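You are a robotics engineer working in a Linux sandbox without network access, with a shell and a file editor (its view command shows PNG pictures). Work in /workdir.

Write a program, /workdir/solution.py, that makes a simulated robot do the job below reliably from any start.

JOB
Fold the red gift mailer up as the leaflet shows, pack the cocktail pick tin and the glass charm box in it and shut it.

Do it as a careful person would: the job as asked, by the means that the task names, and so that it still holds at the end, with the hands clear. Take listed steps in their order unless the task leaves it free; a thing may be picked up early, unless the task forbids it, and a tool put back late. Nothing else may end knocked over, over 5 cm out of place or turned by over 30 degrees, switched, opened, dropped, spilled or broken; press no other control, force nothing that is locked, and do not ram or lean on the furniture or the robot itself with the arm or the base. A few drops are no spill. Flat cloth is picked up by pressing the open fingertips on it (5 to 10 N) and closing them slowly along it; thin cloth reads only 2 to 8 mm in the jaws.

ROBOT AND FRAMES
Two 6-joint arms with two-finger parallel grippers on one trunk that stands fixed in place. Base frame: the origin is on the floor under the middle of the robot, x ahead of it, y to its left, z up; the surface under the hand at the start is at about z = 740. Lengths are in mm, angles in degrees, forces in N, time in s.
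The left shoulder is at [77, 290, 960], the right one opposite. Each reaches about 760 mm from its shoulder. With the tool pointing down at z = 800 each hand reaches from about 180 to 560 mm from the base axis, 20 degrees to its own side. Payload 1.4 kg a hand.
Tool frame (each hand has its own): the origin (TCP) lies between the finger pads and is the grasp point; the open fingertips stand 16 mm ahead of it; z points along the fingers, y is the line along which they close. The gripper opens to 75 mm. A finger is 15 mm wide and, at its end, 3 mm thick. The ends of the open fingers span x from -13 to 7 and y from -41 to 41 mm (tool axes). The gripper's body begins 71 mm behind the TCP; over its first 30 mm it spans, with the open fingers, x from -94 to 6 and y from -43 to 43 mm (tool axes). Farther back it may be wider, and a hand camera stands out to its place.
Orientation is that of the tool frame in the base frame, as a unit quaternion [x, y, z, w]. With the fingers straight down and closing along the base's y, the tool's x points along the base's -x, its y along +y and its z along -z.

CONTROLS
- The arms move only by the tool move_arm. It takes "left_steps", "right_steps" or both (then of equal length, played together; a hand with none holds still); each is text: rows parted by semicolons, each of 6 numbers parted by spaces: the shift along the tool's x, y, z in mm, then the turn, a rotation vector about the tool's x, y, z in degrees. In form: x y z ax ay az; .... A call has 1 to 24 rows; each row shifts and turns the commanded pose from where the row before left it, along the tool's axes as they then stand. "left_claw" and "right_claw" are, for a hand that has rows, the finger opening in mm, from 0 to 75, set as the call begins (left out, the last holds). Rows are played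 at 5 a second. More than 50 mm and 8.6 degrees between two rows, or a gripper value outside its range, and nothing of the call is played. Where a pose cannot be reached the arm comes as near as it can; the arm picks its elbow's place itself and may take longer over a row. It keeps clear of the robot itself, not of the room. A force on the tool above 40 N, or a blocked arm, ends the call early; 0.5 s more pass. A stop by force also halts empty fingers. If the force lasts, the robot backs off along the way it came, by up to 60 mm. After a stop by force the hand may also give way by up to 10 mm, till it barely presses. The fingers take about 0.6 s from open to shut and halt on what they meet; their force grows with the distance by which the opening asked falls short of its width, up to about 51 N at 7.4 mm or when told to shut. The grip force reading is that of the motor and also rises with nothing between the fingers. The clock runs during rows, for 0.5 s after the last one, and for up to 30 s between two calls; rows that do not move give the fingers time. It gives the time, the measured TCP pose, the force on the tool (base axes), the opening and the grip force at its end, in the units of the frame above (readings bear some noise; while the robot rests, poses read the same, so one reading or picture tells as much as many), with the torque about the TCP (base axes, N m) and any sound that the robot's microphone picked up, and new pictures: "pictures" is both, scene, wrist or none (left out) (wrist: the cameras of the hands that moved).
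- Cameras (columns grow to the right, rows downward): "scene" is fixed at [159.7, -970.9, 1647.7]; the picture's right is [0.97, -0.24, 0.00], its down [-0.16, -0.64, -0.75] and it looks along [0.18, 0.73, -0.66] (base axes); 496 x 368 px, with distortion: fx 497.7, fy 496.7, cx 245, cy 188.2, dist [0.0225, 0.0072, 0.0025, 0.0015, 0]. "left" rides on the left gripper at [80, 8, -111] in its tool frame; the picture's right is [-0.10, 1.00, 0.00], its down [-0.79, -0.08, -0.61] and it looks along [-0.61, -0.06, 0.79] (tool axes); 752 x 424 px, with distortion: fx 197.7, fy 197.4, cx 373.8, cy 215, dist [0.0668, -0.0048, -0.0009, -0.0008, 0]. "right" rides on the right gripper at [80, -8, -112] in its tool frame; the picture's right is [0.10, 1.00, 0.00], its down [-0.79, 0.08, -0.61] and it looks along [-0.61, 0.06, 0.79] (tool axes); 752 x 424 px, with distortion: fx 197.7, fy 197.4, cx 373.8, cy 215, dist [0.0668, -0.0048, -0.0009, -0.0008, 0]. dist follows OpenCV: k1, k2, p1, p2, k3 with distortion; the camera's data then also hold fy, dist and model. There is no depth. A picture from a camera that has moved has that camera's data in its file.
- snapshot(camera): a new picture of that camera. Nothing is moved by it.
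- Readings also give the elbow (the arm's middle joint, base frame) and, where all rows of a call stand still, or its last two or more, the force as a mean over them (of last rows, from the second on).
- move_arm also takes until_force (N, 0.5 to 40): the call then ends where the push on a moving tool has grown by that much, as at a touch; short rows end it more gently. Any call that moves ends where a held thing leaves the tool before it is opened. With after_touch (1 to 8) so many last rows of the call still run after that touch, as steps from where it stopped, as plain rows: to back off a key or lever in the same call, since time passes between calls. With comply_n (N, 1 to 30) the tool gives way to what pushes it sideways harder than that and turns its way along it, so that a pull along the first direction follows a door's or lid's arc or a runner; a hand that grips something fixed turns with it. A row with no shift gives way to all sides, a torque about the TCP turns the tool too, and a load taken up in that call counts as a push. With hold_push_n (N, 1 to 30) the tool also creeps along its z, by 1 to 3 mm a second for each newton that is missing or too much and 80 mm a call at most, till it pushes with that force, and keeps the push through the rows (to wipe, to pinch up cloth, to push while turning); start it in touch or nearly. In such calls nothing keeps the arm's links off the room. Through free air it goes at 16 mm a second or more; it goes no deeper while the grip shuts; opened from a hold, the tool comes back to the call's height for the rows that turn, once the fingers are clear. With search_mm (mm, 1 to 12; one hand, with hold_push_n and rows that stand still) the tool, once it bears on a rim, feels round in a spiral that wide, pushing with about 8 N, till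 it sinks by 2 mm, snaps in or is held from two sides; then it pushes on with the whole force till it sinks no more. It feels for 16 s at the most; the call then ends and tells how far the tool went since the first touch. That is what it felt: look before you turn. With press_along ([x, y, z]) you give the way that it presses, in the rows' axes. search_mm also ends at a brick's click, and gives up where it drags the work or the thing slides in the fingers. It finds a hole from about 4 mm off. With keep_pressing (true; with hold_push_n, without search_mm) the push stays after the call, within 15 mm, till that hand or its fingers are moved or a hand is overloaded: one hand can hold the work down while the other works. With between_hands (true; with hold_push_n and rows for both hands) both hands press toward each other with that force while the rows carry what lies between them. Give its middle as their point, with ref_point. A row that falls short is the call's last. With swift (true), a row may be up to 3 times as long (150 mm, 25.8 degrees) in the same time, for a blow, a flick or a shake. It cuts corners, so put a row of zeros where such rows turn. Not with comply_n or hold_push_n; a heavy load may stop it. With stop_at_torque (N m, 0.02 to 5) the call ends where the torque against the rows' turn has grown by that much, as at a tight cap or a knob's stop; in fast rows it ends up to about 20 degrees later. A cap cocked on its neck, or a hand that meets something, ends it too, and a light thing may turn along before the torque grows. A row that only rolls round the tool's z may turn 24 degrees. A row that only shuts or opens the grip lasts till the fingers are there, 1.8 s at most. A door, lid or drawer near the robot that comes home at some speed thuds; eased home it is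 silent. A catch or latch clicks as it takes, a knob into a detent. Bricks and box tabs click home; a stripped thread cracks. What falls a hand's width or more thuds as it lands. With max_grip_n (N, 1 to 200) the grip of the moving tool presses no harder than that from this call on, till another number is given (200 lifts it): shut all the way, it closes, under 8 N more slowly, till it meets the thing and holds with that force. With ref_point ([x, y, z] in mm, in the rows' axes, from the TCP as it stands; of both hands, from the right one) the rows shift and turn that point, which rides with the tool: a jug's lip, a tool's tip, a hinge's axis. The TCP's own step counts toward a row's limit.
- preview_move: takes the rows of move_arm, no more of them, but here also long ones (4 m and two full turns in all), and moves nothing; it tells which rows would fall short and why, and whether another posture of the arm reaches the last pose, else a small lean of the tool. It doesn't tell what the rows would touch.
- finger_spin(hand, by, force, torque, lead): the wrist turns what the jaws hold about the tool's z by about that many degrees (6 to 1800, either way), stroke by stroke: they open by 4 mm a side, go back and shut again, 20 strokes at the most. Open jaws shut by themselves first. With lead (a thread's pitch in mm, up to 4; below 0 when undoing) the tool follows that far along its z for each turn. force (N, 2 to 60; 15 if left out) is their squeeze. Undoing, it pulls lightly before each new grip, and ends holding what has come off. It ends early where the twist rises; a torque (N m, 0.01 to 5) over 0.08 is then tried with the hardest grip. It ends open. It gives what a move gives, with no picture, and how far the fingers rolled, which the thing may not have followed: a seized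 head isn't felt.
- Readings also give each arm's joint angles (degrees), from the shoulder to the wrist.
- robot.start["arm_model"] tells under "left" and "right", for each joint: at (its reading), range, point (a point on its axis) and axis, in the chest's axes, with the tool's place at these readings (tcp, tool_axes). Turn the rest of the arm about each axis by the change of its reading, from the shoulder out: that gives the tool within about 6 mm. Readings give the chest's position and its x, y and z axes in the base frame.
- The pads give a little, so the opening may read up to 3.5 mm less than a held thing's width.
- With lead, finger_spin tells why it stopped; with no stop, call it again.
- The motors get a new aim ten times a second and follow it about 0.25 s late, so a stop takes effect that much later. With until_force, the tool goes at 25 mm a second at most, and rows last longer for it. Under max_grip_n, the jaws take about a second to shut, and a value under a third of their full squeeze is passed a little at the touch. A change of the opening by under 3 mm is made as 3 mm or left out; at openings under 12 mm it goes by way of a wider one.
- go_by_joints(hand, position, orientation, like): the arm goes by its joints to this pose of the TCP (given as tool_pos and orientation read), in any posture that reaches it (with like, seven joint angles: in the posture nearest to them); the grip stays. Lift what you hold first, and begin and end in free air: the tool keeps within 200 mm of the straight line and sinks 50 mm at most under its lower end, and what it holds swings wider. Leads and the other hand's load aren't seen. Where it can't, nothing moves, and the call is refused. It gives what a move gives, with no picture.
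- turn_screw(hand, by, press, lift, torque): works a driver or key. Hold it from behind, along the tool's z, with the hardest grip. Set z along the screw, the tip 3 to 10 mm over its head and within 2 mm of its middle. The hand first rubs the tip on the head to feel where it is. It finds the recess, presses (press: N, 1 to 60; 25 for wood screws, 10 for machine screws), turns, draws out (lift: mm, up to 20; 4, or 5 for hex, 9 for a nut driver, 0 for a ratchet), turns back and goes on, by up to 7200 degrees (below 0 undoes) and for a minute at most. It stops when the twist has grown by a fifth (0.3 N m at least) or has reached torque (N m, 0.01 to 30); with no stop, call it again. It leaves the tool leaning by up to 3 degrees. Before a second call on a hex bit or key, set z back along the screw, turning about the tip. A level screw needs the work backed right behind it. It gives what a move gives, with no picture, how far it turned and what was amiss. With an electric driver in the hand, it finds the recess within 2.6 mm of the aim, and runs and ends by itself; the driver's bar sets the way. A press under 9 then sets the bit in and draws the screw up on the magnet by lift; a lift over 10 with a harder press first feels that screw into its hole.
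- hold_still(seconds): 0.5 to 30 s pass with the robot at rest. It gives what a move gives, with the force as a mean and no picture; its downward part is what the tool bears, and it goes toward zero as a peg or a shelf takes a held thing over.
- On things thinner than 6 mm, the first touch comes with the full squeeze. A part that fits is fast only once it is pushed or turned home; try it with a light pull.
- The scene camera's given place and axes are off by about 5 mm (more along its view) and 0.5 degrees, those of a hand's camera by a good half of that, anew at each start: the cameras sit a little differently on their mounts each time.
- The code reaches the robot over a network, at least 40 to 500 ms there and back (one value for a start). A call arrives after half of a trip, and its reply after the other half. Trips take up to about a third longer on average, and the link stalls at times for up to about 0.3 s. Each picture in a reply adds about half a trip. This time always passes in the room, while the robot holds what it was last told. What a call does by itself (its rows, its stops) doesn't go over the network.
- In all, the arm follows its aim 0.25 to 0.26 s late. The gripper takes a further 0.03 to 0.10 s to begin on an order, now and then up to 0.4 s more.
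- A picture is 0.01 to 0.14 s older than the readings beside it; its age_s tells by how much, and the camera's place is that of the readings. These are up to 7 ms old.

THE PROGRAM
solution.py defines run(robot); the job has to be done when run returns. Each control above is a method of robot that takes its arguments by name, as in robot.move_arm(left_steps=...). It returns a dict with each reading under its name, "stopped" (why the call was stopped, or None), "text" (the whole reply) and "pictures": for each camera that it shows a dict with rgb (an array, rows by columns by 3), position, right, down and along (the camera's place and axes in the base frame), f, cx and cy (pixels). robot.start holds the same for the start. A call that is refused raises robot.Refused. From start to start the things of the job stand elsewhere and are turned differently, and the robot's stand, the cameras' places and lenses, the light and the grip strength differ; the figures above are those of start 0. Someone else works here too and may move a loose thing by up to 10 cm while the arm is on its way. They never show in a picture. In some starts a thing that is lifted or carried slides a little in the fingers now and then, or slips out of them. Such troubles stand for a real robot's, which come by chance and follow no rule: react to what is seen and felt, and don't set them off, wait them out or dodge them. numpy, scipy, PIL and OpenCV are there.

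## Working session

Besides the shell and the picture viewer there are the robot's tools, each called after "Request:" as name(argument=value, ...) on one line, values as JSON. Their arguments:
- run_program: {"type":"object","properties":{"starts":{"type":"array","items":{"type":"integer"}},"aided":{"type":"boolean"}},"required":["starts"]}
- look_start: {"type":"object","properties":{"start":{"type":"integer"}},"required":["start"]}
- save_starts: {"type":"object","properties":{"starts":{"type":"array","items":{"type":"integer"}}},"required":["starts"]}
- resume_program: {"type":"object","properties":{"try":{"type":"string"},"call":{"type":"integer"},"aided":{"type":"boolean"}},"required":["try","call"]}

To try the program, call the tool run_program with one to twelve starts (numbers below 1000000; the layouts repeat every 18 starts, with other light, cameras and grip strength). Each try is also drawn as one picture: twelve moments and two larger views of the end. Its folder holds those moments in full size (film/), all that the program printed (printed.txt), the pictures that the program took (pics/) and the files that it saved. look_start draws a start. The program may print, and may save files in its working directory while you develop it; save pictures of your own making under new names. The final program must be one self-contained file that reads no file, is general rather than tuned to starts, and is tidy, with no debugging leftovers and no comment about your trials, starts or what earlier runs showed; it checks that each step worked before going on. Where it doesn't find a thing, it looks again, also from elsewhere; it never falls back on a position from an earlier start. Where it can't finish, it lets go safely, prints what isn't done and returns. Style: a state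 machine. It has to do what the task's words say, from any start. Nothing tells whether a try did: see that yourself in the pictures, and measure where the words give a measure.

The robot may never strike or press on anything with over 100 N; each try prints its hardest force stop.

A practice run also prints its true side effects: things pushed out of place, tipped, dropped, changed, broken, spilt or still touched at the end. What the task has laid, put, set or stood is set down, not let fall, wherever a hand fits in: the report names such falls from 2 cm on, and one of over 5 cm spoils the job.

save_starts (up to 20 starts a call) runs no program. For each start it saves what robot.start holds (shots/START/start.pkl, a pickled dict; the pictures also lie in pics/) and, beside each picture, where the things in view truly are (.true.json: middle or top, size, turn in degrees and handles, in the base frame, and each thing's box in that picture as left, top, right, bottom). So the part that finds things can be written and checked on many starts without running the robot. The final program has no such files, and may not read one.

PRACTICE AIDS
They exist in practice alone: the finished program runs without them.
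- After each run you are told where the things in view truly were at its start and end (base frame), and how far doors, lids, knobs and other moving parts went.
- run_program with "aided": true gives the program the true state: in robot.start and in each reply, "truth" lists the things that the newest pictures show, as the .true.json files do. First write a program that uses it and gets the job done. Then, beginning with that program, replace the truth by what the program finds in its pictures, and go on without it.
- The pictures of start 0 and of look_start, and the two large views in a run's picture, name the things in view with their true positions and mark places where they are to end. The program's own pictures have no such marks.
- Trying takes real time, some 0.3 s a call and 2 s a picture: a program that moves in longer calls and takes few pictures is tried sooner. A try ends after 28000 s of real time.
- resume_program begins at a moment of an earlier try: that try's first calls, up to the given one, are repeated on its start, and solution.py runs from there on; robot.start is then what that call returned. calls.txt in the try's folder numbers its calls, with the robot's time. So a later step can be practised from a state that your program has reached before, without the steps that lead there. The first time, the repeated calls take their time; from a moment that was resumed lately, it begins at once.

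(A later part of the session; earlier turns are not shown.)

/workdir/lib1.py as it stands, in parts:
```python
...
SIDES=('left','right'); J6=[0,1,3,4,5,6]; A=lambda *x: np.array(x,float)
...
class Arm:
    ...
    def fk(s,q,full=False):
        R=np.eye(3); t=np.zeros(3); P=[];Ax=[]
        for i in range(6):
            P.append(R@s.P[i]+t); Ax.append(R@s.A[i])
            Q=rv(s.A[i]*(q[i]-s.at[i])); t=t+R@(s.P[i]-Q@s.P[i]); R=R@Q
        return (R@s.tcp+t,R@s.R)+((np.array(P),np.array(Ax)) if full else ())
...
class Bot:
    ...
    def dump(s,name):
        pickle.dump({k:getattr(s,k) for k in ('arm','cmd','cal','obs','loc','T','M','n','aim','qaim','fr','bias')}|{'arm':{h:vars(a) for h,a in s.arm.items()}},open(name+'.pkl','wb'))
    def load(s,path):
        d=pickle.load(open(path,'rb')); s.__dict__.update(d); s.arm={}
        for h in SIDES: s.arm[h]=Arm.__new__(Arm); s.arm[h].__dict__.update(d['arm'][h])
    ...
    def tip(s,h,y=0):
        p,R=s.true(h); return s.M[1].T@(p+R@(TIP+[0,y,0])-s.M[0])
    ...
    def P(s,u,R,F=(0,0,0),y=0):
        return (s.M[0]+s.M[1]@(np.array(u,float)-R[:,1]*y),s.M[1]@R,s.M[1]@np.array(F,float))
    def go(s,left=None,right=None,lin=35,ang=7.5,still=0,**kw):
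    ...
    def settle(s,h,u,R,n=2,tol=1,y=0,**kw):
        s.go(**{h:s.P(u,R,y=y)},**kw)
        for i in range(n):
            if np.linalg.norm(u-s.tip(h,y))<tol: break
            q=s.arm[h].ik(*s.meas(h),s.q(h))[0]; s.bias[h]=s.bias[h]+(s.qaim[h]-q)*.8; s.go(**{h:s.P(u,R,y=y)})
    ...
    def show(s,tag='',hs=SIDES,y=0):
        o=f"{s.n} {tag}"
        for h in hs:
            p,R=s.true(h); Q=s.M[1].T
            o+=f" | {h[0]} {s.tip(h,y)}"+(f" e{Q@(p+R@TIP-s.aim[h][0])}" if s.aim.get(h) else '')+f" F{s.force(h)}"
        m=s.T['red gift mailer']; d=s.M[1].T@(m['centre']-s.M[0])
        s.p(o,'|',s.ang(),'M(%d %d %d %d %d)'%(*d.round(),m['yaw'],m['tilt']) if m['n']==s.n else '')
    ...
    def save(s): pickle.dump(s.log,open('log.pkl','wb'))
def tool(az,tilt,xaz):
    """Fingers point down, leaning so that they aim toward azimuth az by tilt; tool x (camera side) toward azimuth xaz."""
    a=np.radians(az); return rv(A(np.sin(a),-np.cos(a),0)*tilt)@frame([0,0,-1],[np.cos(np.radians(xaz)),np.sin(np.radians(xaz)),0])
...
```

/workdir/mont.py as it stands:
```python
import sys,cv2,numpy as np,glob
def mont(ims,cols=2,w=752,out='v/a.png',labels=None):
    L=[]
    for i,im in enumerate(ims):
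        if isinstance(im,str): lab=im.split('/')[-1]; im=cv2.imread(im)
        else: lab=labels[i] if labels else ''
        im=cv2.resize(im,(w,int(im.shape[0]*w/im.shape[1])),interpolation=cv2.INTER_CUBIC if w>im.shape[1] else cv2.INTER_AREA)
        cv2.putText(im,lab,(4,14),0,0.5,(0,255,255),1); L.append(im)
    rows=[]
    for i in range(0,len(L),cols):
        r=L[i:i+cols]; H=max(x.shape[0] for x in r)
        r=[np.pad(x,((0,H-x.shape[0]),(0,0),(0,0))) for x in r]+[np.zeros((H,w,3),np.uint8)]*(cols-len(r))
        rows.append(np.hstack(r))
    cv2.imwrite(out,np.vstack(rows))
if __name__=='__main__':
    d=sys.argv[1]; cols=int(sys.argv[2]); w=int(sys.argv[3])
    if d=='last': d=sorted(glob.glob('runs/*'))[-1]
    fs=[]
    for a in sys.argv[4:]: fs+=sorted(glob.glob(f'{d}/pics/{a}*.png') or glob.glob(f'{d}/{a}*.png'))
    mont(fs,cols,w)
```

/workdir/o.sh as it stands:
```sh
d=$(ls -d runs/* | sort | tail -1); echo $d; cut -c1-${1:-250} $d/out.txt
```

Request:
resume_program(try="runs/004_start10", call=11, aided=true)

```text
start 10: the program ran to its end; ended at 152 s after 107 calls; force stops 0; side effects: gift box is still touched; picture: runs/012_start10/film.png
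truly, at the start (base frame, mm): red gift mailer middle [364.0, 6.0, 741.0], turned -83.0 degrees; cocktail pick tin middle [413.0, 258.0, 749.0], turned -40.0 degrees; red gift mailer inside top [368.0, 6.0, 743.0], turned -83.0 degrees; glass charm box middle [423.0, -311.0, 750.0], turned -116.0 degrees; red gift mailer left wall top middle [344.0, 165.0, 741.0], turned to 0.0 degrees (shut 90.0, open 0.0); red gift mailer left inner wall middle [340.0, 199.0, 741.0], turned to 0.0 degrees (shut 90.0, open 0.0); red gift mailer right front ear middle [293.0, -119.0, 741.0], turned to -0.0 degrees (shut 90.0, open 0.0); red gift mailer left outer wall middle [349.0, 130.0, 741.0], turned to -0.0 degrees (shut 90.0, open 0.0); red gift mailer right outer wall middle [380.0, -118.0, 741.0], turned to -0.0 degrees (shut 90.0, open 0.0); red gift mailer right wall top middle [384.0, -153.0, 741.0], turned to 0.0 degrees (shut 90.0, open 0.0); red gift mailer right inner wall middle [389.0, -187.0, 741.0], turned to 0.0 degrees (shut 90.0, open 0.0); red gift mailer left back ear middle [436.0, 131.0, 741.0], turned to 0.0 degrees (shut 90.0, open 0.0); red gift mailer left front ear middle [264.0, 109.0, 741.0], turned to -0.0 degrees (shut 90.0, open 0.0); red gift mailer front wall middle [277.0, -5.0, 741.0], turned to 0.0 degrees (shut 90.0, open 0.0); red gift mailer right back ear middle [465.0, -97.0, 741.0], turned to 0.0 degrees (shut 90.0, open 0.0); red gift mailer left lid wing middle [525.0, 132.0, 741.0], turned to 0.0 degrees (shut 90.0, open 0.0)
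truly, at the end (base frame, mm): red gift mailer middle [365.0, 6.0, 741.0], turned -83.0 degrees; cocktail pick tin middle [413.0, 258.0, 749.0], turned -40.0 degrees; red gift mailer inside top [369.0, 7.0, 743.0], turned -83.0 degrees; glass charm box middle [423.0, -311.0, 750.0], turned -116.0 degrees; red gift mailer right inner wall middle [389.0, -187.0, 743.0], turned to 1.1 degrees (shut 90.0, open 0.0); red gift mailer right wall top middle [384.0, -153.0, 742.0], turned to 1.0 degrees (shut 90.0, open 0.0); red gift mailer left outer wall middle [349.0, 130.0, 742.0], turned to 0.0 degrees (shut 90.0, open 0.0); red gift mailer front wall middle [278.0, -5.0, 742.0], turned to 0.0 degrees (shut 90.0, open 0.0); red gift mailer left front ear middle [264.0, 109.0, 742.0], turned to 0.0 degrees (shut 90.0, open 0.0); red gift mailer right outer wall middle [380.0, -118.0, 742.0], turned to 0.2 degrees (shut 90.0, open 0.0); red gift mailer back wall middle [452.0, 17.0, 741.0], turned to 0.0 degrees (shut 90.0, open 0.0); red gift mailer left wall top middle [345.0, 165.0, 742.0], turned to -0.0 degrees (shut 90.0, open 0.0); red gift mailer left back ear middle [436.0, 131.0, 742.0], turned to 0.0 degrees (shut 90.0, open 0.0); red gift mailer right back ear middle [465.0, -97.0, 742.0], turned to 0.0 degrees (shut 90.0, open 0.0); red gift mailer left inner wall middle [341.0, 199.0, 742.0], turned to -0.0 degrees (shut 90.0, open 0.0); red gift mailer right front ear middle [293.0, -119.0, 742.0], turned to 0.0 degrees (shut 90.0, open 0.0)
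truly, parts that move: red gift mailer left wall top turns from 90 (shut) to 0 (open) degrees: 0 at the start, 0 to 0 on the way, -0 at the end; red gift mailer left inner wall turns from 90 (shut) to 0 (open) degrees: 0 at the start, 0 to 0 on the way, -0 at the end; red gift mailer right front ear turns from 90 (shut) to 0 (open) degrees: -0 at the start, -0 to -0 on the way, 0 at the end; red gift mailer left outer wall turns from 90 (shut) to 0 (open) degrees: -0 at the start, -0 to -0 on the way, 0 at the end; red gift mailer right outer wall turns from 90 (shut) to 0 (open) degrees: -0 at the start, -0 to 4.9 on the way, 0.2 at the end; red gift mailer right wall top turns from 90 (shut) to 0 (open) degrees: 0 at the start, -0.1 to 7 on the way, 1 at the end; red gift mailer right inner wall turns from 90 (shut) to 0 (open) degrees: 0 at the start, 0 to 6.7 on the way, 1.1 at the end; red gift mailer left back ear turns from 90 (shut) to 0 (open) degrees: 0 at the start, 0 to 0 on the way, 0 at the end
```

```bash
cd /workdir && sh o.sh
```

```text
runs/012_start10
13 hold | l [-48.1  -6.3   3.9] e[-8.1 -6.3  0.9] F[  2.    0.  -17.3] | r [257.4  -1.6  60.6] e[-2.6 -1.6  0.6] F[-0.5  0.5 -0.4] |  M(0 0 1 -83 0)
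t4 F3 1 z0 0.4 [224.8  -1.1   1.2] [-3.  -0.1 -4.5] [225.3   0.1  10.4] [-2.3  0.5  2.8] riw=0 row=2 rwt=1 [364.0, 6.0, 741.0] -83.0
t4 F6 1 z0 0.3 [223.7  -2.7   0.6] [-5.9  0.1 -4.5] [223.6  -2.1   8.2] [-5.4  0.6  3.7] row=2 rwt=0 [364.0, 6.0, 741.0] -83.0
t4 F6 3 z0 0.7 [223.3  -2.8   1. ] [-5.8 -0.  -5.8] [223.2  -2.1  11.4] [-5.9  0.5  3.2] riw=1 row=2 rwt=1 [364.0, 6.0, 741.0] -83.0
t9 F3 1 z0 0.2 [224.2  -2.3   0.6] [-4.2 -0.1 -4.7] [225.   -2.    5.2] [-2.8  0.3  5.4] riw=1 row=1 rwt=1 [364.0, 6.0, 741.0] -83.0
t9 F6 1 z0 0.4 [223.2  -3.6   0.9] [-6.7 -0.1 -5.2] [223.4  -3.1   9.2] [-5.8  0.4  3. ] riw=1 row=2 rwt=1 [364.0, 6.0, 741.0] -83.0
t9 F6 3 z0 0.1 [223.1  -5.5   0.7] [-6.7  0.  -6.6] [223.   -4.9   9.7] [-5.8  0.4  3.8] riw=2 row=2 rwt=2 [364.0, 6.0, 741.0] -83.0
t14 F3 1 z0 0.2 [224.4  -3.6   0.7] [-4.5 -0.1 -5. ] [224.8  -4.    7.7] [-2.6  0.3  3.4] riw=1 row=2 rwt=1 [365.0, 6.0, 741.0] -83.0
t14 F6 1 z0 0.2 [223.2  -4.8   0.7] [-7.3 -0.  -5.4] [223.3  -5.1   4.4] [-5.4  0.2  5.1] riw=1 row=1 rwt=1 [365.0, 6.0, 741.0] -83.0
t14 F6 3 z0 0.1 [223.3  -4.3   0.4] [-7.3 -0.1 -7.7] [223.1  -4.2   4.9] [-5.7  0.4  4.2] riw=1 row=1 rwt=1 [365.0, 6.0, 741.0] -83.0
t20 F3 1 z0 0.1 [224.5  -3.7   1. ] [-5.2  0.2 -6.2] [224.9  -4.4   4.9] [-2.3  0.4  3.8] riw=1 row=1 rwt=1 [365.0, 6.0, 741.0] -83.0
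t20 F6 1 z0 0.2 [223.5  -2.8   1.3] [-7.9 -0.  -6. ] [223.6  -2.7   7.8] [-6.   0.1  1.5] riw=1 row=2 rwt=1 [365.0, 6.0, 741.0] -83.0
t20 F6 3 z0 0.4 [223.7  -2.    0.8] [-7.9 -0.1 -8. ] [223.5  -3.    9.4] [-5.8  0.1  1.3] riw=1 row=2 rwt=1 [365.0, 6.0, 741.0] -83.0
t30 F3 1 z0 0.1 [224.9  -1.6   1.1] [-5.6 -0.1 -5.1] [225.4  -2.8   8.6] [-2.4 -0.1  1.5] riw=1 row=2 rwt=1 [365.0, 6.0, 741.0] -83.0
t30 F6 1 z0 -0.0 [217.1  -4.1   1.4] [-6.7  0.1 -4.1] [214.4  -4.7  10.6] [-6.4 -0.1 -1. ] riw=6 row=3 rwt=7 [365.0, 6.0, 741.0] -83.0
t30 F6 3 z0 -0.2 [224.5  -3.9   0.8] [-9.   0.2 -8.7] [216.2  -5.6   8.5] [-3.5  0.2  1.9] riw=3 row=4 rwt=4 [365.0, 6.0, 741.0] -83.0
```

```bash
cd /workdir && cat > t4.py <<'EOF'
exec(open('lib1.py').read())
st=pickle.load(open('shots/10/start.pkl','rb'))
for h in SIDES:
    a=Arm(st['arm_model'][h],A(0,0,960)); p,R,P,Ax=a.fk(a.at,True)
    print(h,a.rng.tolist()); print(((P-p)@R)); print(Ax@R); print(P)
EOF
python3 t4.py; python3 mont.py runs/011_start10 3 500 0; ls runs/011_start10/pics runs/011_start10/film
```

```text
left [[-148.0, 173.0], [-88.0, 118.0], [2.0, 175.0], [-88.0, 88.0], [2.0, 178.0], [-118.0, 118.0]]
[[ 293.   117.7   32.1]
 [ 273.8  111.3   -8.7]
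 [ 192.8   85.1 -258.7]
 [ -44.2    0.7 -240.3]
 [ -81.2  -13.2 -166.4]
 [ -44.    -0.  -131. ]]
[[ 0.  -0.   1. ]
 [-0.3  0.9  0. ]
 [-0.3  0.9  0. ]
 [-0.3  0.9  0. ]
 [-0.9 -0.3 -0. ]
 [-0.   0.  -1. ]]
[[  60.   300.   919.1]
 [  78.8  293.3  960. ]
 [ 157.4  265.2 1210.5]
 [ 394.5  180.6 1193.7]
 [ 432.1  167.2 1120. ]
 [ 395.3  180.7 1084.4]]
right [[-148.0, 173.0], [-88.0, 118.0], [2.0, 175.0], [-88.0, 88.0], [2.0, 178.0], [-118.0, 118.0]]
[[ 247.2 -169.7   30.1]
 [ 229.6 -159.   -10.5]
 [ 174.3 -123.6 -266.2]
 [ -43.6    0.9 -240.3]
 [ -78.4   19.7 -166.4]
 [ -44.     0.1 -131. ]]
[[-0.   0.  -1. ]
 [ 0.5  0.9  0. ]
 [ 0.5  0.9  0. ]
 [ 0.5  0.9  0. ]
 [ 0.9 -0.5 -0. ]
 [ 0.   0.   1. ]]
[[  60.  -300.   919.1]
 [  77.4 -290.1  960. ]
 [ 131.4 -259.2 1216.6]
 [ 349.6 -134.7 1194. ]
 [ 384.8 -114.6 1120.6]
 [ 350.6 -133.6 1084.7]]
runs/011_start10/film:
00_27s.png
01_27s.png
02_33s.png
03_33s.png
04_38s.png
05_38s.png
06_45s.png
07_45s.png
08_47s.png
09_47s.png
10_47s.png
11_47s.png

runs/011_start10/pics:
019_left.json
019_left.png
019_right.json
019_right.png
021_left.json
021_left.png
021_right.json
021_right.png
022_left.json
022_left.png
022_right.json
022_right.png
024_left.json
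024_left.png
024_right.json
024_right.png
025_left.json
025_left.png
025_right.json
025_right.png
025_scene.json
025_scene.png
026_left.json
026_left.png
026_right.json
026_right.png
026_scene.json
026_scene.png
```

```bash
cd /workdir && cat > e11.py <<'EOF'
def cs(a): return np.cos(np.radians(a)),np.sin(np.radians(a))
def run(robot):
    b=Bot(robot); b.load('/workdir/runs/004_start10/s0.pkl')
    RL=tool(0,15,180)
    R=tool(180,30,-90); y=16*np.sign(R[0,1]); v=85
    b.go(left=b.P([-20,10,20],RL),right=b.P([152,v,20],R,y=y),left_claw=75,right_claw=30,pictures='both')
    b.go(left=b.P([-20,10,3],RL,[0,0,-12]),lin=10,still=1); b.show('hold')
    b.settle('right',[150,v,8],R,y=y,n=1)
    b.go(right=[b.P([149,v,0],R,[0,0,-2],y),b.P([141,v,0],R,[-4,0,-1],y)],lin=3); b.show('push',['right'],y)
    b.go(right=[b.P([90+r*cs(a)[0],v,r*cs(a)[1]],R,[-F*cs(a)[0],0,-F*cs(a)[1]],y) for a,r,F in ((5,51,4),(12,51,4),(20,48,3),(28,45,2))],lin=8); b.show('lift',['right'],y)
    R=tool(180,55,-90)
    b.go(right=b.P([120,v+8,12],R,y=y),lin=8); b.show('tilt',['right'],y)
    RH=tool(80,30,180)
    b.go(left=[b.P([-20,10,20],RL),b.P([30,-40,20],RH)],left_claw=0)
    b.go(left=b.P([30,-40,3],RH,[0,2,-12]),lin=10,still=1); b.show('hold')
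    for u,z in ((105,14),(92,16),(80,18),(70,22)):
        b.go(right=b.P([u,v+12,z],R,[0,0,.5],y=y),lin=8); b.show('in',['right'],y)
    b.go(right=b.P([70,v+12,22],R,[0,0,.5],y=y),pictures='both')
    b.dump('s1');b.save()
EOF
cat lib1.py e11.py > solution.py
```

```text
(no output)
```

Request:
resume_program(try="runs/004_start10", call=11, aided=true)

```text
start 10: the program ran to its end; ended at 50 s after 14 calls; force stops 0; side effects: gift box is still touched; picture: runs/013_start10/film.png
truly, at the start (base frame, mm): red gift mailer middle [364.0, 6.0, 741.0], turned -83.0 degrees; cocktail pick tin middle [413.0, 258.0, 749.0], turned -40.0 degrees; red gift mailer inside top [368.0, 6.0, 743.0], turned -83.0 degrees; glass charm box middle [423.0, -311.0, 750.0], turned -116.0 degrees; red gift mailer left wall top middle [344.0, 165.0, 741.0], turned to 0.0 degrees (shut 90.0, open 0.0); red gift mailer left inner wall middle [340.0, 199.0, 741.0], turned to 0.0 degrees (shut 90.0, open 0.0); red gift mailer right front ear middle [293.0, -119.0, 741.0], turned to -0.0 degrees (shut 90.0, open 0.0); red gift mailer left outer wall middle [349.0, 130.0, 741.0], turned to -0.0 degrees (shut 90.0, open 0.0); red gift mailer right outer wall middle [380.0, -118.0, 741.0], turned to -0.0 degrees (shut 90.0, open 0.0); red gift mailer right wall top middle [384.0, -153.0, 741.0], turned to 0.0 degrees (shut 90.0, open 0.0); red gift mailer right inner wall middle [389.0, -187.0, 741.0], turned to 0.0 degrees (shut 90.0, open 0.0); red gift mailer left back ear middle [436.0, 131.0, 741.0], turned to 0.0 degrees (shut 90.0, open 0.0); red gift mailer left front ear middle [264.0, 109.0, 741.0], turned to -0.0 degrees (shut 90.0, open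 0.0); red gift mailer front wall middle [277.0, -5.0, 741.0], turned to 0.0 degrees (shut 90.0, open 0.0); red gift mailer right back ear middle [465.0, -97.0, 741.0], turned to 0.0 degrees (shut 90.0, open 0.0); red gift mailer left lid wing middle [525.0, 132.0, 741.0], turned to 0.0 degrees (shut 90.0, open 0.0)
truly, at the end (base frame, mm): red gift mailer middle [362.0, 5.0, 741.0], turned -83.0 degrees; cocktail pick tin middle [413.0, 258.0, 749.0], turned -40.0 degrees; red gift mailer inside top [366.0, 6.0, 743.0], turned -83.0 degrees; glass charm box middle [423.0, -311.0, 750.0], turned -116.0 degrees; red gift mailer front wall middle [275.0, -6.0, 742.0], turned to 0.1 degrees (shut 90.0, open 0.0); red gift mailer right back ear middle [463.0, -98.0, 742.0], turned to 0.0 degrees (shut 90.0, open 0.0); red gift mailer back wall middle [450.0, 17.0, 742.0], turned to 0.0 degrees (shut 90.0, open 0.0); red gift mailer right lid wing middle [549.0, -77.0, 742.0], turned to 0.0 degrees (shut 90.0, open 0.0); red gift mailer right front ear middle [291.0, -120.0, 742.0], turned to 0.0 degrees (shut 90.0, open 0.0); red gift mailer lid middle [535.0, 28.0, 742.0], turned to -0.0 degrees (shut 90.0, open 0.0); red gift mailer right outer wall middle [378.0, -119.0, 742.0], turned to 0.0 degrees (shut 90.0, open 0.0); red gift mailer right wall top middle [383.0, -153.0, 742.0], turned to 0.0 degrees (shut 90.0, open 0.0); red gift mailer left front ear middle [261.0, 108.0, 742.0], turned to 0.0 degrees (shut 90.0, open 0.0); red gift mailer left outer wall middle [346.0, 129.0, 742.0], turned to 0.0 degrees (shut 90.0, open 0.0); red gift mailer right inner wall middle [387.0, -187.0, 742.0], turned to 0.0 degrees (shut 90.0, open 0.0); red gift mailer tuck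 flap middle [617.0, 38.0, 741.0], turned to 0.0 degrees (shut 90.0, open 0.0)
truly, parts that move: red gift mailer left wall top turns from 90 (shut) to 0 (open) degrees: 0 at the start, 0 to 0 on the way, 0 at the end; red gift mailer left inner wall turns from 90 (shut) to 0 (open) degrees: 0 at the start, 0 to 0 on the way, -0 at the end; red gift mailer right front ear turns from 90 (shut) to 0 (open) degrees: -0 at the start, -0 to -0 on the way, 0 at the end; red gift mailer left outer wall turns from 90 (shut) to 0 (open) degrees: -0 at the start, -0 to -0 on the way, 0 at the end; red gift mailer right outer wall turns from 90 (shut) to 0 (open) degrees: -0 at the start, -0 to -0 on the way, 0 at the end; red gift mailer right wall top turns from 90 (shut) to 0 (open) degrees: 0 at the start, 0 to 0 on the way, 0 at the end; red gift mailer right inner wall turns from 90 (shut) to 0 (open) degrees: 0 at the start, 0 to 0 on the way, 0 at the end; red gift mailer left back ear turns from 90 (shut) to 0 (open) degrees: 0 at the start, 0 to 0 on the way, 0 at the end
```

```bash
cd /workdir && sh o.sh; d=$(ls -d runs/* | tail -1); ls $d/pics | grep png | tail -3
```

```text
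runs/013_start10
13 hold | l [-26.8   4.7   3.7] e[-6.8 -5.3  0.7] F[  1.4  -0.1 -16.3] | r [137.4  82.7  26.8] e[-0.7 -2.3 -1.2] F[-0.5 -0.1  0.3] |  M(0 0 1 -83 0)
16 push | r [142.4  80.6   1.3] e[ 1.4 -4.3  1.4] F[-6.4  0.4 -4.5] |  M(0 0 1 -83 0)
17 lift | r [123.   83.   16.5] e[-6.7 -2.2 -4.6] F[-0.3  0.5  1.8] |  M(0 0 1 -83 0)
18 tilt | r [122.   96.   13.8] e[1.9 2.8 1.8] F[-0.4  0.9  0.5] |  M(0 0 1 -83 0)
20 hold | l [ 27.5 -44.5   5.1] e[-2.5 -4.5  2.1] F[  0.6   4.  -14.3] | r [113.   96.2  27. ] e[2.1 3.2 1.9] F[-0.6  1.   0.4] |  M(1 -2 1 -83 0)
21 in | r [104.5  97.6  15.6] e[-0.5  0.6  1.6] F[-1.9  1.  -0.3] |  M(1 -2 1 -83 0)
22 in | r [91.9 93.2 13.2] e[-0.1 -3.5 -2.8] F[-1.6  1.1 -0.3] |  M(1 -2 1 -83 0)
23 in | r [78.7 95.1 17.3] e[-1.2 -1.7 -0.7] F[-1.2  0.9 -0.5] |  M(1 -2 1 -83 0)
24 in | r [68.9 95.5 20.1] e[-1.  -1.4 -1.8] F[-1.   0.5 -0.7] |  M(1 -2 1 -83 0)
018_scene.png
034_right.png
034_scene.png
```

```bash
cd /workdir && cat >> lib1.py <<'EOF'
def cs(a): return np.cos(np.radians(a)),np.sin(np.radians(a))
def scoop(b,h,edge,az,r0,xaz,steps,t0=10,F=5,y0=16,tag='scoop'):
    """edge: point on the free edge; az: way to the hinge; steps: (angle, radius, push, tilt)"""
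    d=A(*cs(az),0); E=A(*edge,0); Z=A(0,0,1); R=tool(az,t0,xaz); y=-y0*np.sign(R[:,1]@d)
    b.go(**{h:b.P(E-10*d+20*Z,R,y=y),h+'_claw':30})
    b.settle(h,E-9*d+8*Z,R,y=y,n=1)
    b.go(**{h:b.P(E-8*d,R,-3*Z,y)},lin=3,still=1); z0=b.tip(h,y)[2]
    b.go(**{h:[b.P(E-7*d+z0*Z,R,-1.5*Z,y),b.P(E+z0*Z,R,F*d-1.5*Z,y)]},lin=3); b.show(tag+' push',[h],y)
    E=E+d*((b.tip(h,y)-E)@d)+z0*Z
    way=[]
    for a,r,f,t in steps:
        c,s=cs(a); e=-d*c+Z*s; way.append(b.P(E+r0*d+r*e,tool(az,t,xaz),-f*e,y))
    b.go(**{h:way},lin=6); b.show(tag+' lift',[h],y)
    return y
EOF
cat > e11.py <<'EOF'
def run(robot):
    b=Bot(robot); b.load('/workdir/runs/004_start10/s0.pkl')
    RL=tool(0,15,180); v=85
    b.go(left=b.P([-20,10,20],RL),right=b.P([152,v,40],tool(180,10,-90)),left_claw=75,right_claw=30,pictures='both')
    b.go(left=b.P([-20,10,3],RL,[0,0,-12]),lin=10,still=1); b.show('hold')
    y=scoop(b,'right',(141,v),180,51,-90,((5,51,5,10),(12,51,5,12),(20,50,4,20),(28,47,3,30),(30,42,1,42)))
    R=tool(180,55,-90)
    b.go(right=b.P([120,v+8,12],R,y=y),lin=8); b.show('tilt',['right'],y)
    RH=tool(80,30,180)
    b.go(left=[b.P([-20,10,20],RL),b.P([30,-40,20],RH)],left_claw=0)
    b.go(left=b.P([30,-40,3],RH,[0,2,-12]),lin=10,still=1); b.show('hold')
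    for u,z in ((105,14),(92,16),(80,18),(70,22)):
        b.go(right=b.P([u,v+12,z],R,[0,0,.5],y=y),lin=8); b.show('in',['right'],y)
    b.go(right=b.P([70,v+12,22],R,[0,0,.5],y=y),pictures='both')
    b.dump('s1');b.save()
EOF
cat lib1.py e11.py > solution.py
```

```text
(no output)
```

Request:
resume_program(try="runs/004_start10", call=11, aided=true)

```text
start 10: the program ran to its end; ended at 52 s after 16 calls; force stops 0; side effects: gift box is still touched; picture: runs/014_start10/film.png
truly, at the start (base frame, mm): red gift mailer middle [364.0, 6.0, 741.0], turned -83.0 degrees; cocktail pick tin middle [413.0, 258.0, 749.0], turned -40.0 degrees; red gift mailer inside top [368.0, 6.0, 743.0], turned -83.0 degrees; glass charm box middle [423.0, -311.0, 750.0], turned -116.0 degrees; red gift mailer left wall top middle [344.0, 165.0, 741.0], turned to 0.0 degrees (shut 90.0, open 0.0); red gift mailer left inner wall middle [340.0, 199.0, 741.0], turned to 0.0 degrees (shut 90.0, open 0.0); red gift mailer right front ear middle [293.0, -119.0, 741.0], turned to -0.0 degrees (shut 90.0, open 0.0); red gift mailer left outer wall middle [349.0, 130.0, 741.0], turned to -0.0 degrees (shut 90.0, open 0.0); red gift mailer right outer wall middle [380.0, -118.0, 741.0], turned to -0.0 degrees (shut 90.0, open 0.0); red gift mailer right wall top middle [384.0, -153.0, 741.0], turned to 0.0 degrees (shut 90.0, open 0.0); red gift mailer right inner wall middle [389.0, -187.0, 741.0], turned to 0.0 degrees (shut 90.0, open 0.0); red gift mailer left back ear middle [436.0, 131.0, 741.0], turned to 0.0 degrees (shut 90.0, open 0.0); red gift mailer left front ear middle [264.0, 109.0, 741.0], turned to -0.0 degrees (shut 90.0, open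 0.0); red gift mailer front wall middle [277.0, -5.0, 741.0], turned to 0.0 degrees (shut 90.0, open 0.0); red gift mailer right back ear middle [465.0, -97.0, 741.0], turned to 0.0 degrees (shut 90.0, open 0.0); red gift mailer left lid wing middle [525.0, 132.0, 741.0], turned to 0.0 degrees (shut 90.0, open 0.0)
truly, at the end (base frame, mm): red gift mailer middle [363.0, 6.0, 741.0], turned -83.0 degrees; cocktail pick tin middle [413.0, 258.0, 749.0], turned -40.0 degrees; red gift mailer inside top [367.0, 6.0, 743.0], turned -83.0 degrees; glass charm box middle [423.0, -311.0, 750.0], turned -116.0 degrees; red gift mailer front wall middle [276.0, -6.0, 742.0], turned to 0.0 degrees (shut 90.0, open 0.0); red gift mailer right back ear middle [463.0, -97.0, 742.0], turned to 0.0 degrees (shut 90.0, open 0.0); red gift mailer back wall middle [450.0, 17.0, 742.0], turned to -0.0 degrees (shut 90.0, open 0.0); red gift mailer right lid wing middle [549.0, -76.0, 742.0], turned to 0.0 degrees (shut 90.0, open 0.0); red gift mailer right front ear middle [291.0, -119.0, 742.0], turned to 0.0 degrees (shut 90.0, open 0.0); red gift mailer right outer wall middle [379.0, -118.0, 742.0], turned to 0.0 degrees (shut 90.0, open 0.0); red gift mailer lid middle [536.0, 28.0, 741.0], turned to -0.0 degrees (shut 90.0, open 0.0); red gift mailer right wall top middle [383.0, -153.0, 742.0], turned to 0.0 degrees (shut 90.0, open 0.0); red gift mailer left front ear middle [262.0, 109.0, 742.0], turned to 0.0 degrees (shut 90.0, open 0.0); red gift mailer left outer wall middle [346.0, 130.0, 742.0], turned to 0.0 degrees (shut 90.0, open 0.0); red gift mailer right inner wall middle [388.0, -187.0, 742.0], turned to 0.0 degrees (shut 90.0, open 0.0); red gift mailer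 tuck flap middle [618.0, 39.0, 741.0], turned to 0.0 degrees (shut 90.0, open 0.0)
truly, parts that move: red gift mailer left wall top turns from 90 (shut) to 0 (open) degrees: 0 at the start, 0 to 0 on the way, 0 at the end; red gift mailer left inner wall turns from 90 (shut) to 0 (open) degrees: 0 at the start, 0 to 0 on the way, 0 at the end; red gift mailer right front ear turns from 90 (shut) to 0 (open) degrees: -0 at the start, -0 to -0 on the way, 0 at the end; red gift mailer left outer wall turns from 90 (shut) to 0 (open) degrees: -0 at the start, -0 to -0 on the way, 0 at the end; red gift mailer right outer wall turns from 90 (shut) to 0 (open) degrees: -0 at the start, -0 to -0 on the way, 0 at the end; red gift mailer right wall top turns from 90 (shut) to 0 (open) degrees: 0 at the start, 0 to 0 on the way, 0 at the end; red gift mailer right inner wall turns from 90 (shut) to 0 (open) degrees: 0 at the start, 0 to 0 on the way, 0 at the end; red gift mailer left back ear turns from 90 (shut) to 0 (open) degrees: 0 at the start, 0 to 0 on the way, 0 at the end
```

```bash
cd /workdir && sh o.sh; d=$(ls -d runs/* | tail -1); ls $d/pics | grep png | tail -3
```

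```text
runs/014_start10
13 hold | l [-25.9   5.5   3.7] e[-5.9 -4.5  0.7] F[  1.3  -0.1 -16.3] | r [151.7  85.8  41.2] e[-0.3  0.8  1.2] F[-0.6 -0.7 -0.2] |  M(0 0 1 -83 0)
18 scoop push | r [141.3  81.9   1. ] e[ 0.3 -3.1  1.3] F[-5.5  0.3 -3.6] |  M(0 0 1 -83 0)
19 scoop lift | r [126.9  85.3  20. ] e[ 0.3  0.4 -0.8] F[-1.3  0.5 -0.8] |  M(0 0 1 -83 0)
20 tilt | r [123.3  94.7  12.3] e[3.2 1.7 0.3] F[-0.5  0.5  0.5] |  M(0 0 1 -83 0)
22 hold | l [ 26.3 -44.3   4.9] e[-3.7 -4.3  1.9] F[  0.9   4.3 -14.4] | r [114.3  95.1  25.4] e[3.5 2.1 0.3] F[-0.5  0.4  0.5] |  M(0 -1 1 -83 0)
23 in | r [104.2  98.1  14.7] e[-0.8  1.1  0.7] F[-1.6  0.7 -0.1] |  M(0 -1 1 -83 0)
24 in | r [91.4 95.9 12.1] e[-0.6 -1.  -3.9] F[-1.2  0.6 -0.1] |  M(0 -1 1 -83 0)
25 in | r [78.2 95.4 13.4] e[-1.7 -1.4 -4.6] F[-0.  -0.2 -0.1] |  M(0 -1 1 -83 0)
26 in | r [70.8 95.1 18.5] e[ 0.9 -1.7 -3.4] F[-1.6  0.6 -1. ] |  M(0 -1 1 -83 0)
018_scene.png
036_right.png
036_scene.png
```

```bash
cd /workdir && cat > e12.py <<'EOF'
def run(robot):
    b=Bot(robot); b.load('/workdir/runs/004_start10/s0.pkl')
    RL=tool(0,15,180); h='right'; Z=A(0,0,1)
    b.go(left=b.P([-20,0,20],RL),right=b.P([152,85,40],tool(180,10,-90)),left_claw=75,right_claw=30,pictures='both')
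    b.go(left=b.P([-20,0,3],RL,[0,0,-14]),lin=10,still=1); b.show('hold')
    for v,t0,F in ((85,10,5),(-85,10,5),(85,5,5),(-85,5,8),(85,15,8),(-85,15,8)):
        d=A(-1,0,0); E=A(141,v,0); R=tool(180,t0,-90); y=-16*np.sign(R[:,1]@d)
        b.go(**{h:b.P(E-10*d+20*Z,R,y=y),h+'_claw':30})
        b.settle(h,E-9*d+8*Z,R,y=y,n=1)
        b.go(**{h:b.P(E-8*d,R,-3*Z,y)},lin=3,still=1); z0=b.tip(h,y)[2]
        b.go(**{h:[b.P(E-7*d+z0*Z,R,-1.5*Z,y),b.P(E+z0*Z,R,F*d-1.5*Z,y)]},lin=3,pictures='wrist'); b.show('push %d %d %d z0=%.1f'%(v,t0,F,z0),[h],y)
        E=E+d*((b.tip(h,y)-E)@d)+z0*Z
        for z in (2,4,6,8,11):
            b.go(**{h:b.P(E+z*Z,R,F*d,y)},lin=6); b.show('  z%d'%z,[h],y)
        b.go(**{h:[b.P(E+12*Z,R,y=y),b.P(E+12*Z-10*d,R,y=y),b.P(E+30*Z,R,y=y)]},lin=15)
    b.save()
EOF
cat lib1.py e12.py > solution.py
```

```text
(no output)
```

Request:
resume_program(try="runs/004_start10", call=11, aided=true)

```text
start 10: the program ran to its end; ended at 107 s after 68 calls; force stops 0; side effects: gift box is still touched; picture: runs/015_start10/film.png
truly, at the start (base frame, mm): red gift mailer middle [364.0, 6.0, 741.0], turned -83.0 degrees; cocktail pick tin middle [413.0, 258.0, 749.0], turned -40.0 degrees; red gift mailer inside top [368.0, 6.0, 743.0], turned -83.0 degrees; glass charm box middle [423.0, -311.0, 750.0], turned -116.0 degrees; red gift mailer left wall top middle [344.0, 165.0, 741.0], turned to 0.0 degrees (shut 90.0, open 0.0); red gift mailer left inner wall middle [340.0, 199.0, 741.0], turned to 0.0 degrees (shut 90.0, open 0.0); red gift mailer right front ear middle [293.0, -119.0, 741.0], turned to -0.0 degrees (shut 90.0, open 0.0); red gift mailer left outer wall middle [349.0, 130.0, 741.0], turned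 to -0.0 degrees (shut 90.0, open 0.0); red gift mailer right outer wall middle [380.0, -118.0, 741.0], turned to -0.0 degrees (shut 90.0, open 0.0); red gift mailer right wall top middle [384.0, -153.0, 741.0], turned to 0.0 degrees (shut 90.0, open 0.0); red gift mailer right inner wall middle [389.0, -187.0, 741.0], turned to 0.0 degrees (shut 90.0, open 0.0); red gift mailer left back ear middle [436.0, 131.0, 741.0], turned to 0.0 degrees (shut 90.0, open 0.0); red gift mailer left front ear middle [264.0, 109.0, 741.0], turned to -0.0 degrees (shut 90.0, open 0.0); red gift mailer front wall middle [277.0, -5.0, 741.0], turned to 0.0 degrees (shut 90.0, open 0.0); red gift mailer right back ear middle [465.0, -97.0, 741.0], turned to 0.0 degrees (shut 90.0, open 0.0); red gift mailer left lid wing middle [525.0, 132.0, 741.0], turned to 0.0 degrees (shut 90.0, open 0.0)
truly, at the end (base frame, mm): red gift mailer middle [364.0, 14.0, 741.0], turned -83.0 degrees; cocktail pick tin middle [413.0, 258.0, 749.0], turned -40.0 degrees; red gift mailer inside top [368.0, 14.0, 743.0], turned -83.0 degrees; glass charm box middle [423.0, -311.0, 750.0], turned -116.0 degrees; red gift mailer right front ear middle [292.0, -111.0, 742.0], turned to -0.0 degrees (shut 90.0, open 0.0); red gift mailer front wall middle [277.0, 3.0, 742.0], turned to 0.2 degrees (shut 90.0, open 0.0); red gift mailer right outer wall middle [379.0, -111.0, 742.0], turned to 0.0 degrees (shut 90.0, open 0.0); red gift mailer back wall middle [451.0, 24.0, 742.0], turned to 0.0 degrees (shut 90.0, open 0.0); red gift mailer right wall top middle [383.0, -145.0, 742.0], turned to -0.0 degrees (shut 90.0, open 0.0); red gift mailer left outer wall middle [348.0, 138.0, 742.0], turned to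 0.1 degrees (shut 90.0, open 0.0); red gift mailer right inner wall middle [388.0, -179.0, 742.0], turned to -0.0 degrees (shut 90.0, open 0.0); red gift mailer left front ear middle [263.0, 117.0, 742.0], turned to 0.0 degrees (shut 90.0, open 0.0); red gift mailer left back ear middle [435.0, 138.0, 742.0], turned to 0.0 degrees (shut 90.0, open 0.0); red gift mailer left wall top middle [344.0, 172.0, 742.0], turned to -0.0 degrees (shut 90.0, open 0.0); red gift mailer right back ear middle [464.0, -90.0, 742.0], turned to 0.0 degrees (shut 90.0, open 0.0); red gift mailer left inner wall middle [340.0, 206.0, 742.0], turned to -0.0 degrees (shut 90.0, open 0.0)
truly, parts that move: red gift mailer left wall top turns from 90 (shut) to 0 (open) degrees: 0 at the start, 0 to 0 on the way, -0 at the end; red gift mailer left inner wall turns from 90 (shut) to 0 (open) degrees: 0 at the start, 0 to 0 on the way, -0 at the end; red gift mailer right front ear turns from 90 (shut) to 0 (open) degrees: -0 at the start, -0 to 12.7 on the way, -0 at the end; red gift mailer left outer wall turns from 90 (shut) to 0 (open) degrees: -0 at the start, -0 to 0.1 on the way, 0.1 at the end; red gift mailer right outer wall turns from 90 (shut) to 0 (open) degrees: -0 at the start, -0 to -0 on the way, 0 at the end; red gift mailer right wall top turns from 90 (shut) to 0 (open) degrees: 0 at the start, 0 to 0 on the way, -0 at the end; red gift mailer right inner wall turns from 90 (shut) to 0 (open) degrees: 0 at the start, 0 to 0 on the way, -0 at the end; red gift mailer left back ear turns from 90 (shut) to 0 (open) degrees: 0 at the start, 0 to 0 on the way, 0 at the end
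```

```bash
cd /workdir && sh o.sh; d=$(ls -d runs/* | tail -1); ls $d/pics | grep png | tail -6
```

```text
runs/015_start10
13 hold | l [-26.5  -5.    3.7] e[-6.5 -5.   0.7] F[  1.4  -0.1 -18.7] | r [152.   84.9  41.5] e[-0.  -0.1  1.5] F[-0.7 -0.6 -0.4] |  M(0 0 1 -83 0)
18 push 85 10 5 z0=0.0 | r [141.3  80.3   0.9] e[ 0.3 -4.6  1. ] F[-5.8  0.8 -4.8] |  M(0 0 1 -83 0)
19   z2 | r [141.1  80.5   1.9] e[-0.1 -4.4  0. ] F[-5.3  0.6 -1.6] |  M(0 0 1 -83 0)
20   z4 | r [141.3  80.7   2.2] e[-0.  -4.2 -1.7] F[-5.1  0.7 -0.4] |  M(0 0 1 -83 0)
21   z6 | r [141.4  80.8   3.5] e[ 0.1 -4.1 -2.5] F[-5.1  0.9  0.2] | rbe=1 M(0 0 1 -83 0)
22   z8 | r [141.5  81.    4.3] e[ 0.3 -3.9 -3.7] F[-4.9  0.9  1.4] | rbe=1 M(0 0 1 -83 0)
23   z11 | r [141.3  80.9   5.8] e[ 0.  -4.  -5.2] F[-4.7  0.8  2. ] | rbe=3 M(0 0 1 -83 0)
29 push -85 10 5 z0=1.2 | r [140.9 -84.6   1.8] e[-0.1  0.5  0.6] F[-5.3 -0.2 -3.7] | rbe=0 M(0 0 1 -83 0)
30   z2 | r [140.3 -84.2   3.8] e[-0.6  0.8  0.5] F[-5.1  0.1 -0.7] | rbe=0 rfe=1 M(0 0 1 -83 0)
31   z4 | r [140.6 -84.1   4.6] e[-0.3  1.  -0.7] F[-4.7  0.3  1.8] | rbe=0 rfe=2 M(0 0 1 -83 0)
32   z6 | r [140.9 -84.    5.2] e[-0.   1.  -2.1] F[-4.4  0.4  3.2] | rbe=0 rfe=2 M(0 0 1 -83 0)
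33   z8 | r [140.8 -83.9   7.4] e[-0.1  1.1 -1.9] F[-4.5  0.4  3. ] | rbe=0 rfe=5 M(0 0 1 -83 0)
34   z11 | r [140.4 -83.9  10. ] e[-0.6  1.1 -2.3] F[-4.3  0.3  3.8] | rbe=0 rfe=8 M(0 0 1 -83 0)
40 push 85 5 5 z0=-0.1 | r [140.9  85.3   1. ] e[-0.1  0.4  1.2] F[-5.   0.2 -4.6] |  M(0 0 1 -83 0)
41   z2 | r [140.9  85.6   1.7] e[ 0.1  0.6 -0.2] F[-4.9  0.2 -1.7] |  M(0 0 1 -83 0)
42   z4 | r [141.2  85.9   3.2] e[ 0.4  1.  -0.7] F[-4.9  0.3 -0.9] | rbe=1 M(0 0 1 -83 0)
43   z6 | r [141.2  85.7   5.5] e[ 0.4  0.8 -0.4] F[-5.   0.5 -0.5] | rbe=4 M(0 0 1 -83 0)
44   z8 | r [141.1  86.1   6.1] e[ 0.2  1.2 -1.9] F[-5.   0.5  1.1] | rbe=4 M(0 0 1 -83 0)
45   z11 | r [141.   86.2   6.9] e[ 0.1  1.2 -4.1] F[-4.9  0.4  1.9] | rbe=4 M(0 0 1 -83 0)
51 push -85 5 8 z0=1.6 | r [139.6 -84.9   1.8] e[-1.3  0.2  0.5] F[-7.4 -0.1 -4.2] |  M(0 0 1 -83 0)
52   z2 | r [136.8 -85.5   2.7] e[-2.8 -0.4 -0.6] F[-6.9  0.2 -0.3] |  M(-2 0 1 -83 0)
53   z4 | r [136.2 -85.9   3.9] e[-3.4 -0.9 -1.5] F[-6.6  0.5  2.3] | rfe=1 M(-2 0 1 -83 0)
54   z6 | r [136.1 -85.9   7.9] e[-3.5 -0.8  0.5] F[-6.6  0.7  2.3] | rfe=5 M(-3 0 1 -83 0)
55   z8 | r [135.5 -86.1  10.4] e[-4.1 -1.   1. ] F[-6.6  0.8  1.9] | rfe=8 M(-3 0 1 -83 0)
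56   z11 | r [135.2 -86.   14.2] e[-4.4 -0.9  1.8] F[-6.6  0.7  1.6] | rfe=12 M(-3 0 1 -83 0)
62 push 85 15 8 z0=0.1 | r [138.3  85.    1.4] e[-2.7  0.1  1.6] F[-8.2 -0.1 -3.3] |  M(-3 0 1 -83 0)
63   z2 | r [134.6  86.8   3.2] e[-3.6  1.8  1.4] F[-7.9 -0.5 -0.7] | rbe=2 M(-5 1 1 -83 0)
64   z4 | r [133.6  87.3   6.1] e[-4.6  2.3  2.3] F[-7.6 -0.5 -0.3] | rbe=4 M(-6 1 1 -83 0)
65   z6 | r [133.6  87.4   6.2] e[-4.5  2.4  0.4] F[-7.3 -0.5  0.9] | rbe=4 M(-6 1 1 -82 0)
66   z8 | r [133.5  87.9   6.9] e[-4.7  2.8 -1. ] F[-7.  -0.5  2.1] | rbe=5 M(-6 1 1 -82 0)
67   z11 | r [133.2  87.8  10.2] e[-5.   2.8 -0.7] F[-7.  -0.4  2.3] | rbe=8 M(-6 1 1 -82 0)
73 push -85 15 8 z0=1.2 | r [134.6 -84.5   2. ] e[-6.3  0.6  1.2] F[-7.2  0.1 -4. ] |  M(-6 1 1 -82 0)
74   z2 | r [133.2 -85.    3.8] e[-1.4  0.   0.6] F[-8.1 -0.1 -1.5] | rfe=1 M(-7 1 1 -83 0)
75   z4 | r [132.8 -84.9   5. ] e[-1.8  0.2 -0.2] F[-7.5  0.2  0.5] | rfe=2 M(-7 1 1 -83 0)
76   z6 | r [132.4 -84.8   8.5] e[-2.2  0.3  1.3] F[-7.3  0.5  1.6] | rfe=5 M(-7 1 1 -83 0)
77   z8 | r [132.  -84.8  10.6] e[-2.6  0.2  1.4] F[-7.2  0.5  1.8] | rfe=8 M(-8 1 1 -83 0)
78   z11 | r [131.5 -84.9  14. ] e[-3.1  0.2  1.8] F[-7.   0.5  1.9] | rfe=11 M(-8 1 1 -83 0)
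025_right.png
038_right.png
051_right.png
064_right.png
077_right.png
090_right.png
```

```bash
cd /workdir && cat > e12.py <<'EOF'
def run(robot):
    b=Bot(robot); b.load('/workdir/runs/004_start10/s0.pkl')
    RL=tool(0,15,180); h='right'; Z=A(0,0,1)
    b.go(left=b.P([-20,0,20],RL),right=b.P([152,85,40],tool(180,10,-90)),left_claw=75,right_claw=30,pictures='both')
    b.go(left=b.P([-20,0,3],RL,[0,0,-14]),lin=10,still=1); b.show('hold')
    for v,t0,F,steps in ((85,10,5,((5,51,5,10),(12,51,5,12),(16,50.5,4.5,16),(20,50,4,20),(24,48.5,3.5,25),(28,47,3,30))),(-85,6,5,[(a,51,5,6) for a in (8,16,24,32,40,50)])):
        d=A(-1,0,0); E=A(141,v,0); R=tool(180,t0,-90); y=-16*np.sign(R[:,1]@d)
        b.go(**{h:b.P(E-10*d+20*Z,R,y=y),h+'_claw':30})
        b.settle(h,E-9*d+8*Z,R,y=y,n=1)
        b.go(**{h:b.P(E-8*d,R,-3*Z,y)},lin=3,still=1); z0=b.tip(h,y)[2]
        b.go(**{h:[b.P(E-7*d+z0*Z,R,-1.5*Z,y),b.P(E+z0*Z,R,F*d-1.5*Z,y)]},lin=3,pictures='wrist'); b.show('push %d %d %d z0=%.1f'%(v,t0,F,z0),[h],y)
        E=E+d*((b.tip(h,y)-E)@d)+z0*Z
        for a,r,f,t in steps:
            c,s=cs(a); e=-d*c+Z*s; b.go(**{h:b.P(E+51*d+r*e,tool(180,t,-90),-f*e,y)},lin=6); b.show('  a%d'%a,[h],y)
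        b.go(**{h:[b.P(E+60*Z,R,y=y)]},lin=15); b.show('  rel',[h],y)
    b.save()
EOF
cat lib1.py e12.py > solution.py
```

```text
(no output)
```

Request:
resume_program(try="runs/004_start10", call=11, aided=true)

```text
start 10: the program ran to its end; ended at 59 s after 26 calls; force stops 0; side effects: gift box is still touched; picture: runs/016_start10/film.png
truly, at the start (base frame, mm): red gift mailer middle [364.0, 6.0, 741.0], turned -83.0 degrees; cocktail pick tin middle [413.0, 258.0, 749.0], turned -40.0 degrees; red gift mailer inside top [368.0, 6.0, 743.0], turned -83.0 degrees; glass charm box middle [423.0, -311.0, 750.0], turned -116.0 degrees; red gift mailer left wall top middle [344.0, 165.0, 741.0], turned to 0.0 degrees (shut 90.0, open 0.0); red gift mailer left inner wall middle [340.0, 199.0, 741.0], turned to 0.0 degrees (shut 90.0, open 0.0); red gift mailer right front ear middle [293.0, -119.0, 741.0], turned to -0.0 degrees (shut 90.0, open 0.0); red gift mailer left outer wall middle [349.0, 130.0, 741.0], turned to -0.0 degrees (shut 90.0, open 0.0); red gift mailer right outer wall middle [380.0, -118.0, 741.0], turned to -0.0 degrees (shut 90.0, open 0.0); red gift mailer right wall top middle [384.0, -153.0, 741.0], turned to 0.0 degrees (shut 90.0, open 0.0); red gift mailer right inner wall middle [389.0, -187.0, 741.0], turned to 0.0 degrees (shut 90.0, open 0.0); red gift mailer left back ear middle [436.0, 131.0, 741.0], turned to 0.0 degrees (shut 90.0, open 0.0); red gift mailer left front ear middle [264.0, 109.0, 741.0], turned to -0.0 degrees (shut 90.0, open 0.0); red gift mailer front wall middle [277.0, -5.0, 741.0], turned to 0.0 degrees (shut 90.0, open 0.0); red gift mailer right back ear middle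 [465.0, -97.0, 741.0], turned to 0.0 degrees (shut 90.0, open 0.0); red gift mailer left lid wing middle [525.0, 132.0, 741.0], turned to 0.0 degrees (shut 90.0, open 0.0)
truly, at the end (base frame, mm): red gift mailer middle [364.0, 6.0, 741.0], turned -83.0 degrees; cocktail pick tin middle [413.0, 258.0, 749.0], turned -40.0 degrees; red gift mailer inside top [368.0, 7.0, 743.0], turned -83.0 degrees; glass charm box middle [423.0, -311.0, 750.0], turned -116.0 degrees; red gift mailer right front ear middle [293.0, -118.0, 749.0], turned to 17.2 degrees (shut 90.0, open 0.0); red gift mailer front wall middle [277.0, -5.0, 741.0], turned to 0.0 degrees (shut 90.0, open 0.0); red gift mailer left outer wall middle [349.0, 130.0, 741.0], turned to 0.0 degrees (shut 90.0, open 0.0); red gift mailer back wall middle [452.0, 17.0, 741.0], turned to 0.0 degrees (shut 90.0, open 0.0); red gift mailer right outer wall middle [380.0, -118.0, 741.0], turned to 0.0 degrees (shut 90.0, open 0.0); red gift mailer right wall top middle [384.0, -153.0, 741.0], turned to 0.0 degrees (shut 90.0, open 0.0); red gift mailer left front ear middle [264.0, 109.0, 741.0], turned to 0.0 degrees (shut 90.0, open 0.0); red gift mailer left back ear middle [436.0, 131.0, 741.0], turned to 0.0 degrees (shut 90.0, open 0.0); red gift mailer right inner wall middle [389.0, -187.0, 741.0], turned to -0.0 degrees (shut 90.0, open 0.0); red gift mailer left wall top middle [344.0, 165.0, 742.0], turned to -0.0 degrees (shut 90.0, open 0.0); red gift mailer left inner wall middle [340.0, 199.0, 741.0], turned to -0.0 degrees (shut 90.0, open 0.0); red gift mailer right back ear middle [465.0, -97.0, 742.0], turned to 0.0 degrees (shut 90.0, open 0.0)
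truly, parts that move: red gift mailer left wall top turns from 90 (shut) to 0 (open) degrees: 0 at the start, 0 to 0 on the way, -0 at the end; red gift mailer left inner wall turns from 90 (shut) to 0 (open) degrees: 0 at the start, 0 to 0 on the way, -0 at the end; red gift mailer right front ear turns from 90 (shut) to 0 (open) degrees: -0 at the start, -0 to 44 on the way, 17.2 at the end; red gift mailer left outer wall turns from 90 (shut) to 0 (open) degrees: -0 at the start, -0 to -0 on the way, 0 at the end; red gift mailer right outer wall turns from 90 (shut) to 0 (open) degrees: -0 at the start, -0 to -0 on the way, 0 at the end; red gift mailer right wall top turns from 90 (shut) to 0 (open) degrees: 0 at the start, 0 to 0 on the way, 0 at the end; red gift mailer right inner wall turns from 90 (shut) to 0 (open) degrees: 0 at the start, 0 to 0 on the way, -0 at the end; red gift mailer left back ear turns from 90 (shut) to 0 (open) degrees: 0 at the start, 0 to 0 on the way, 0 at the end
```

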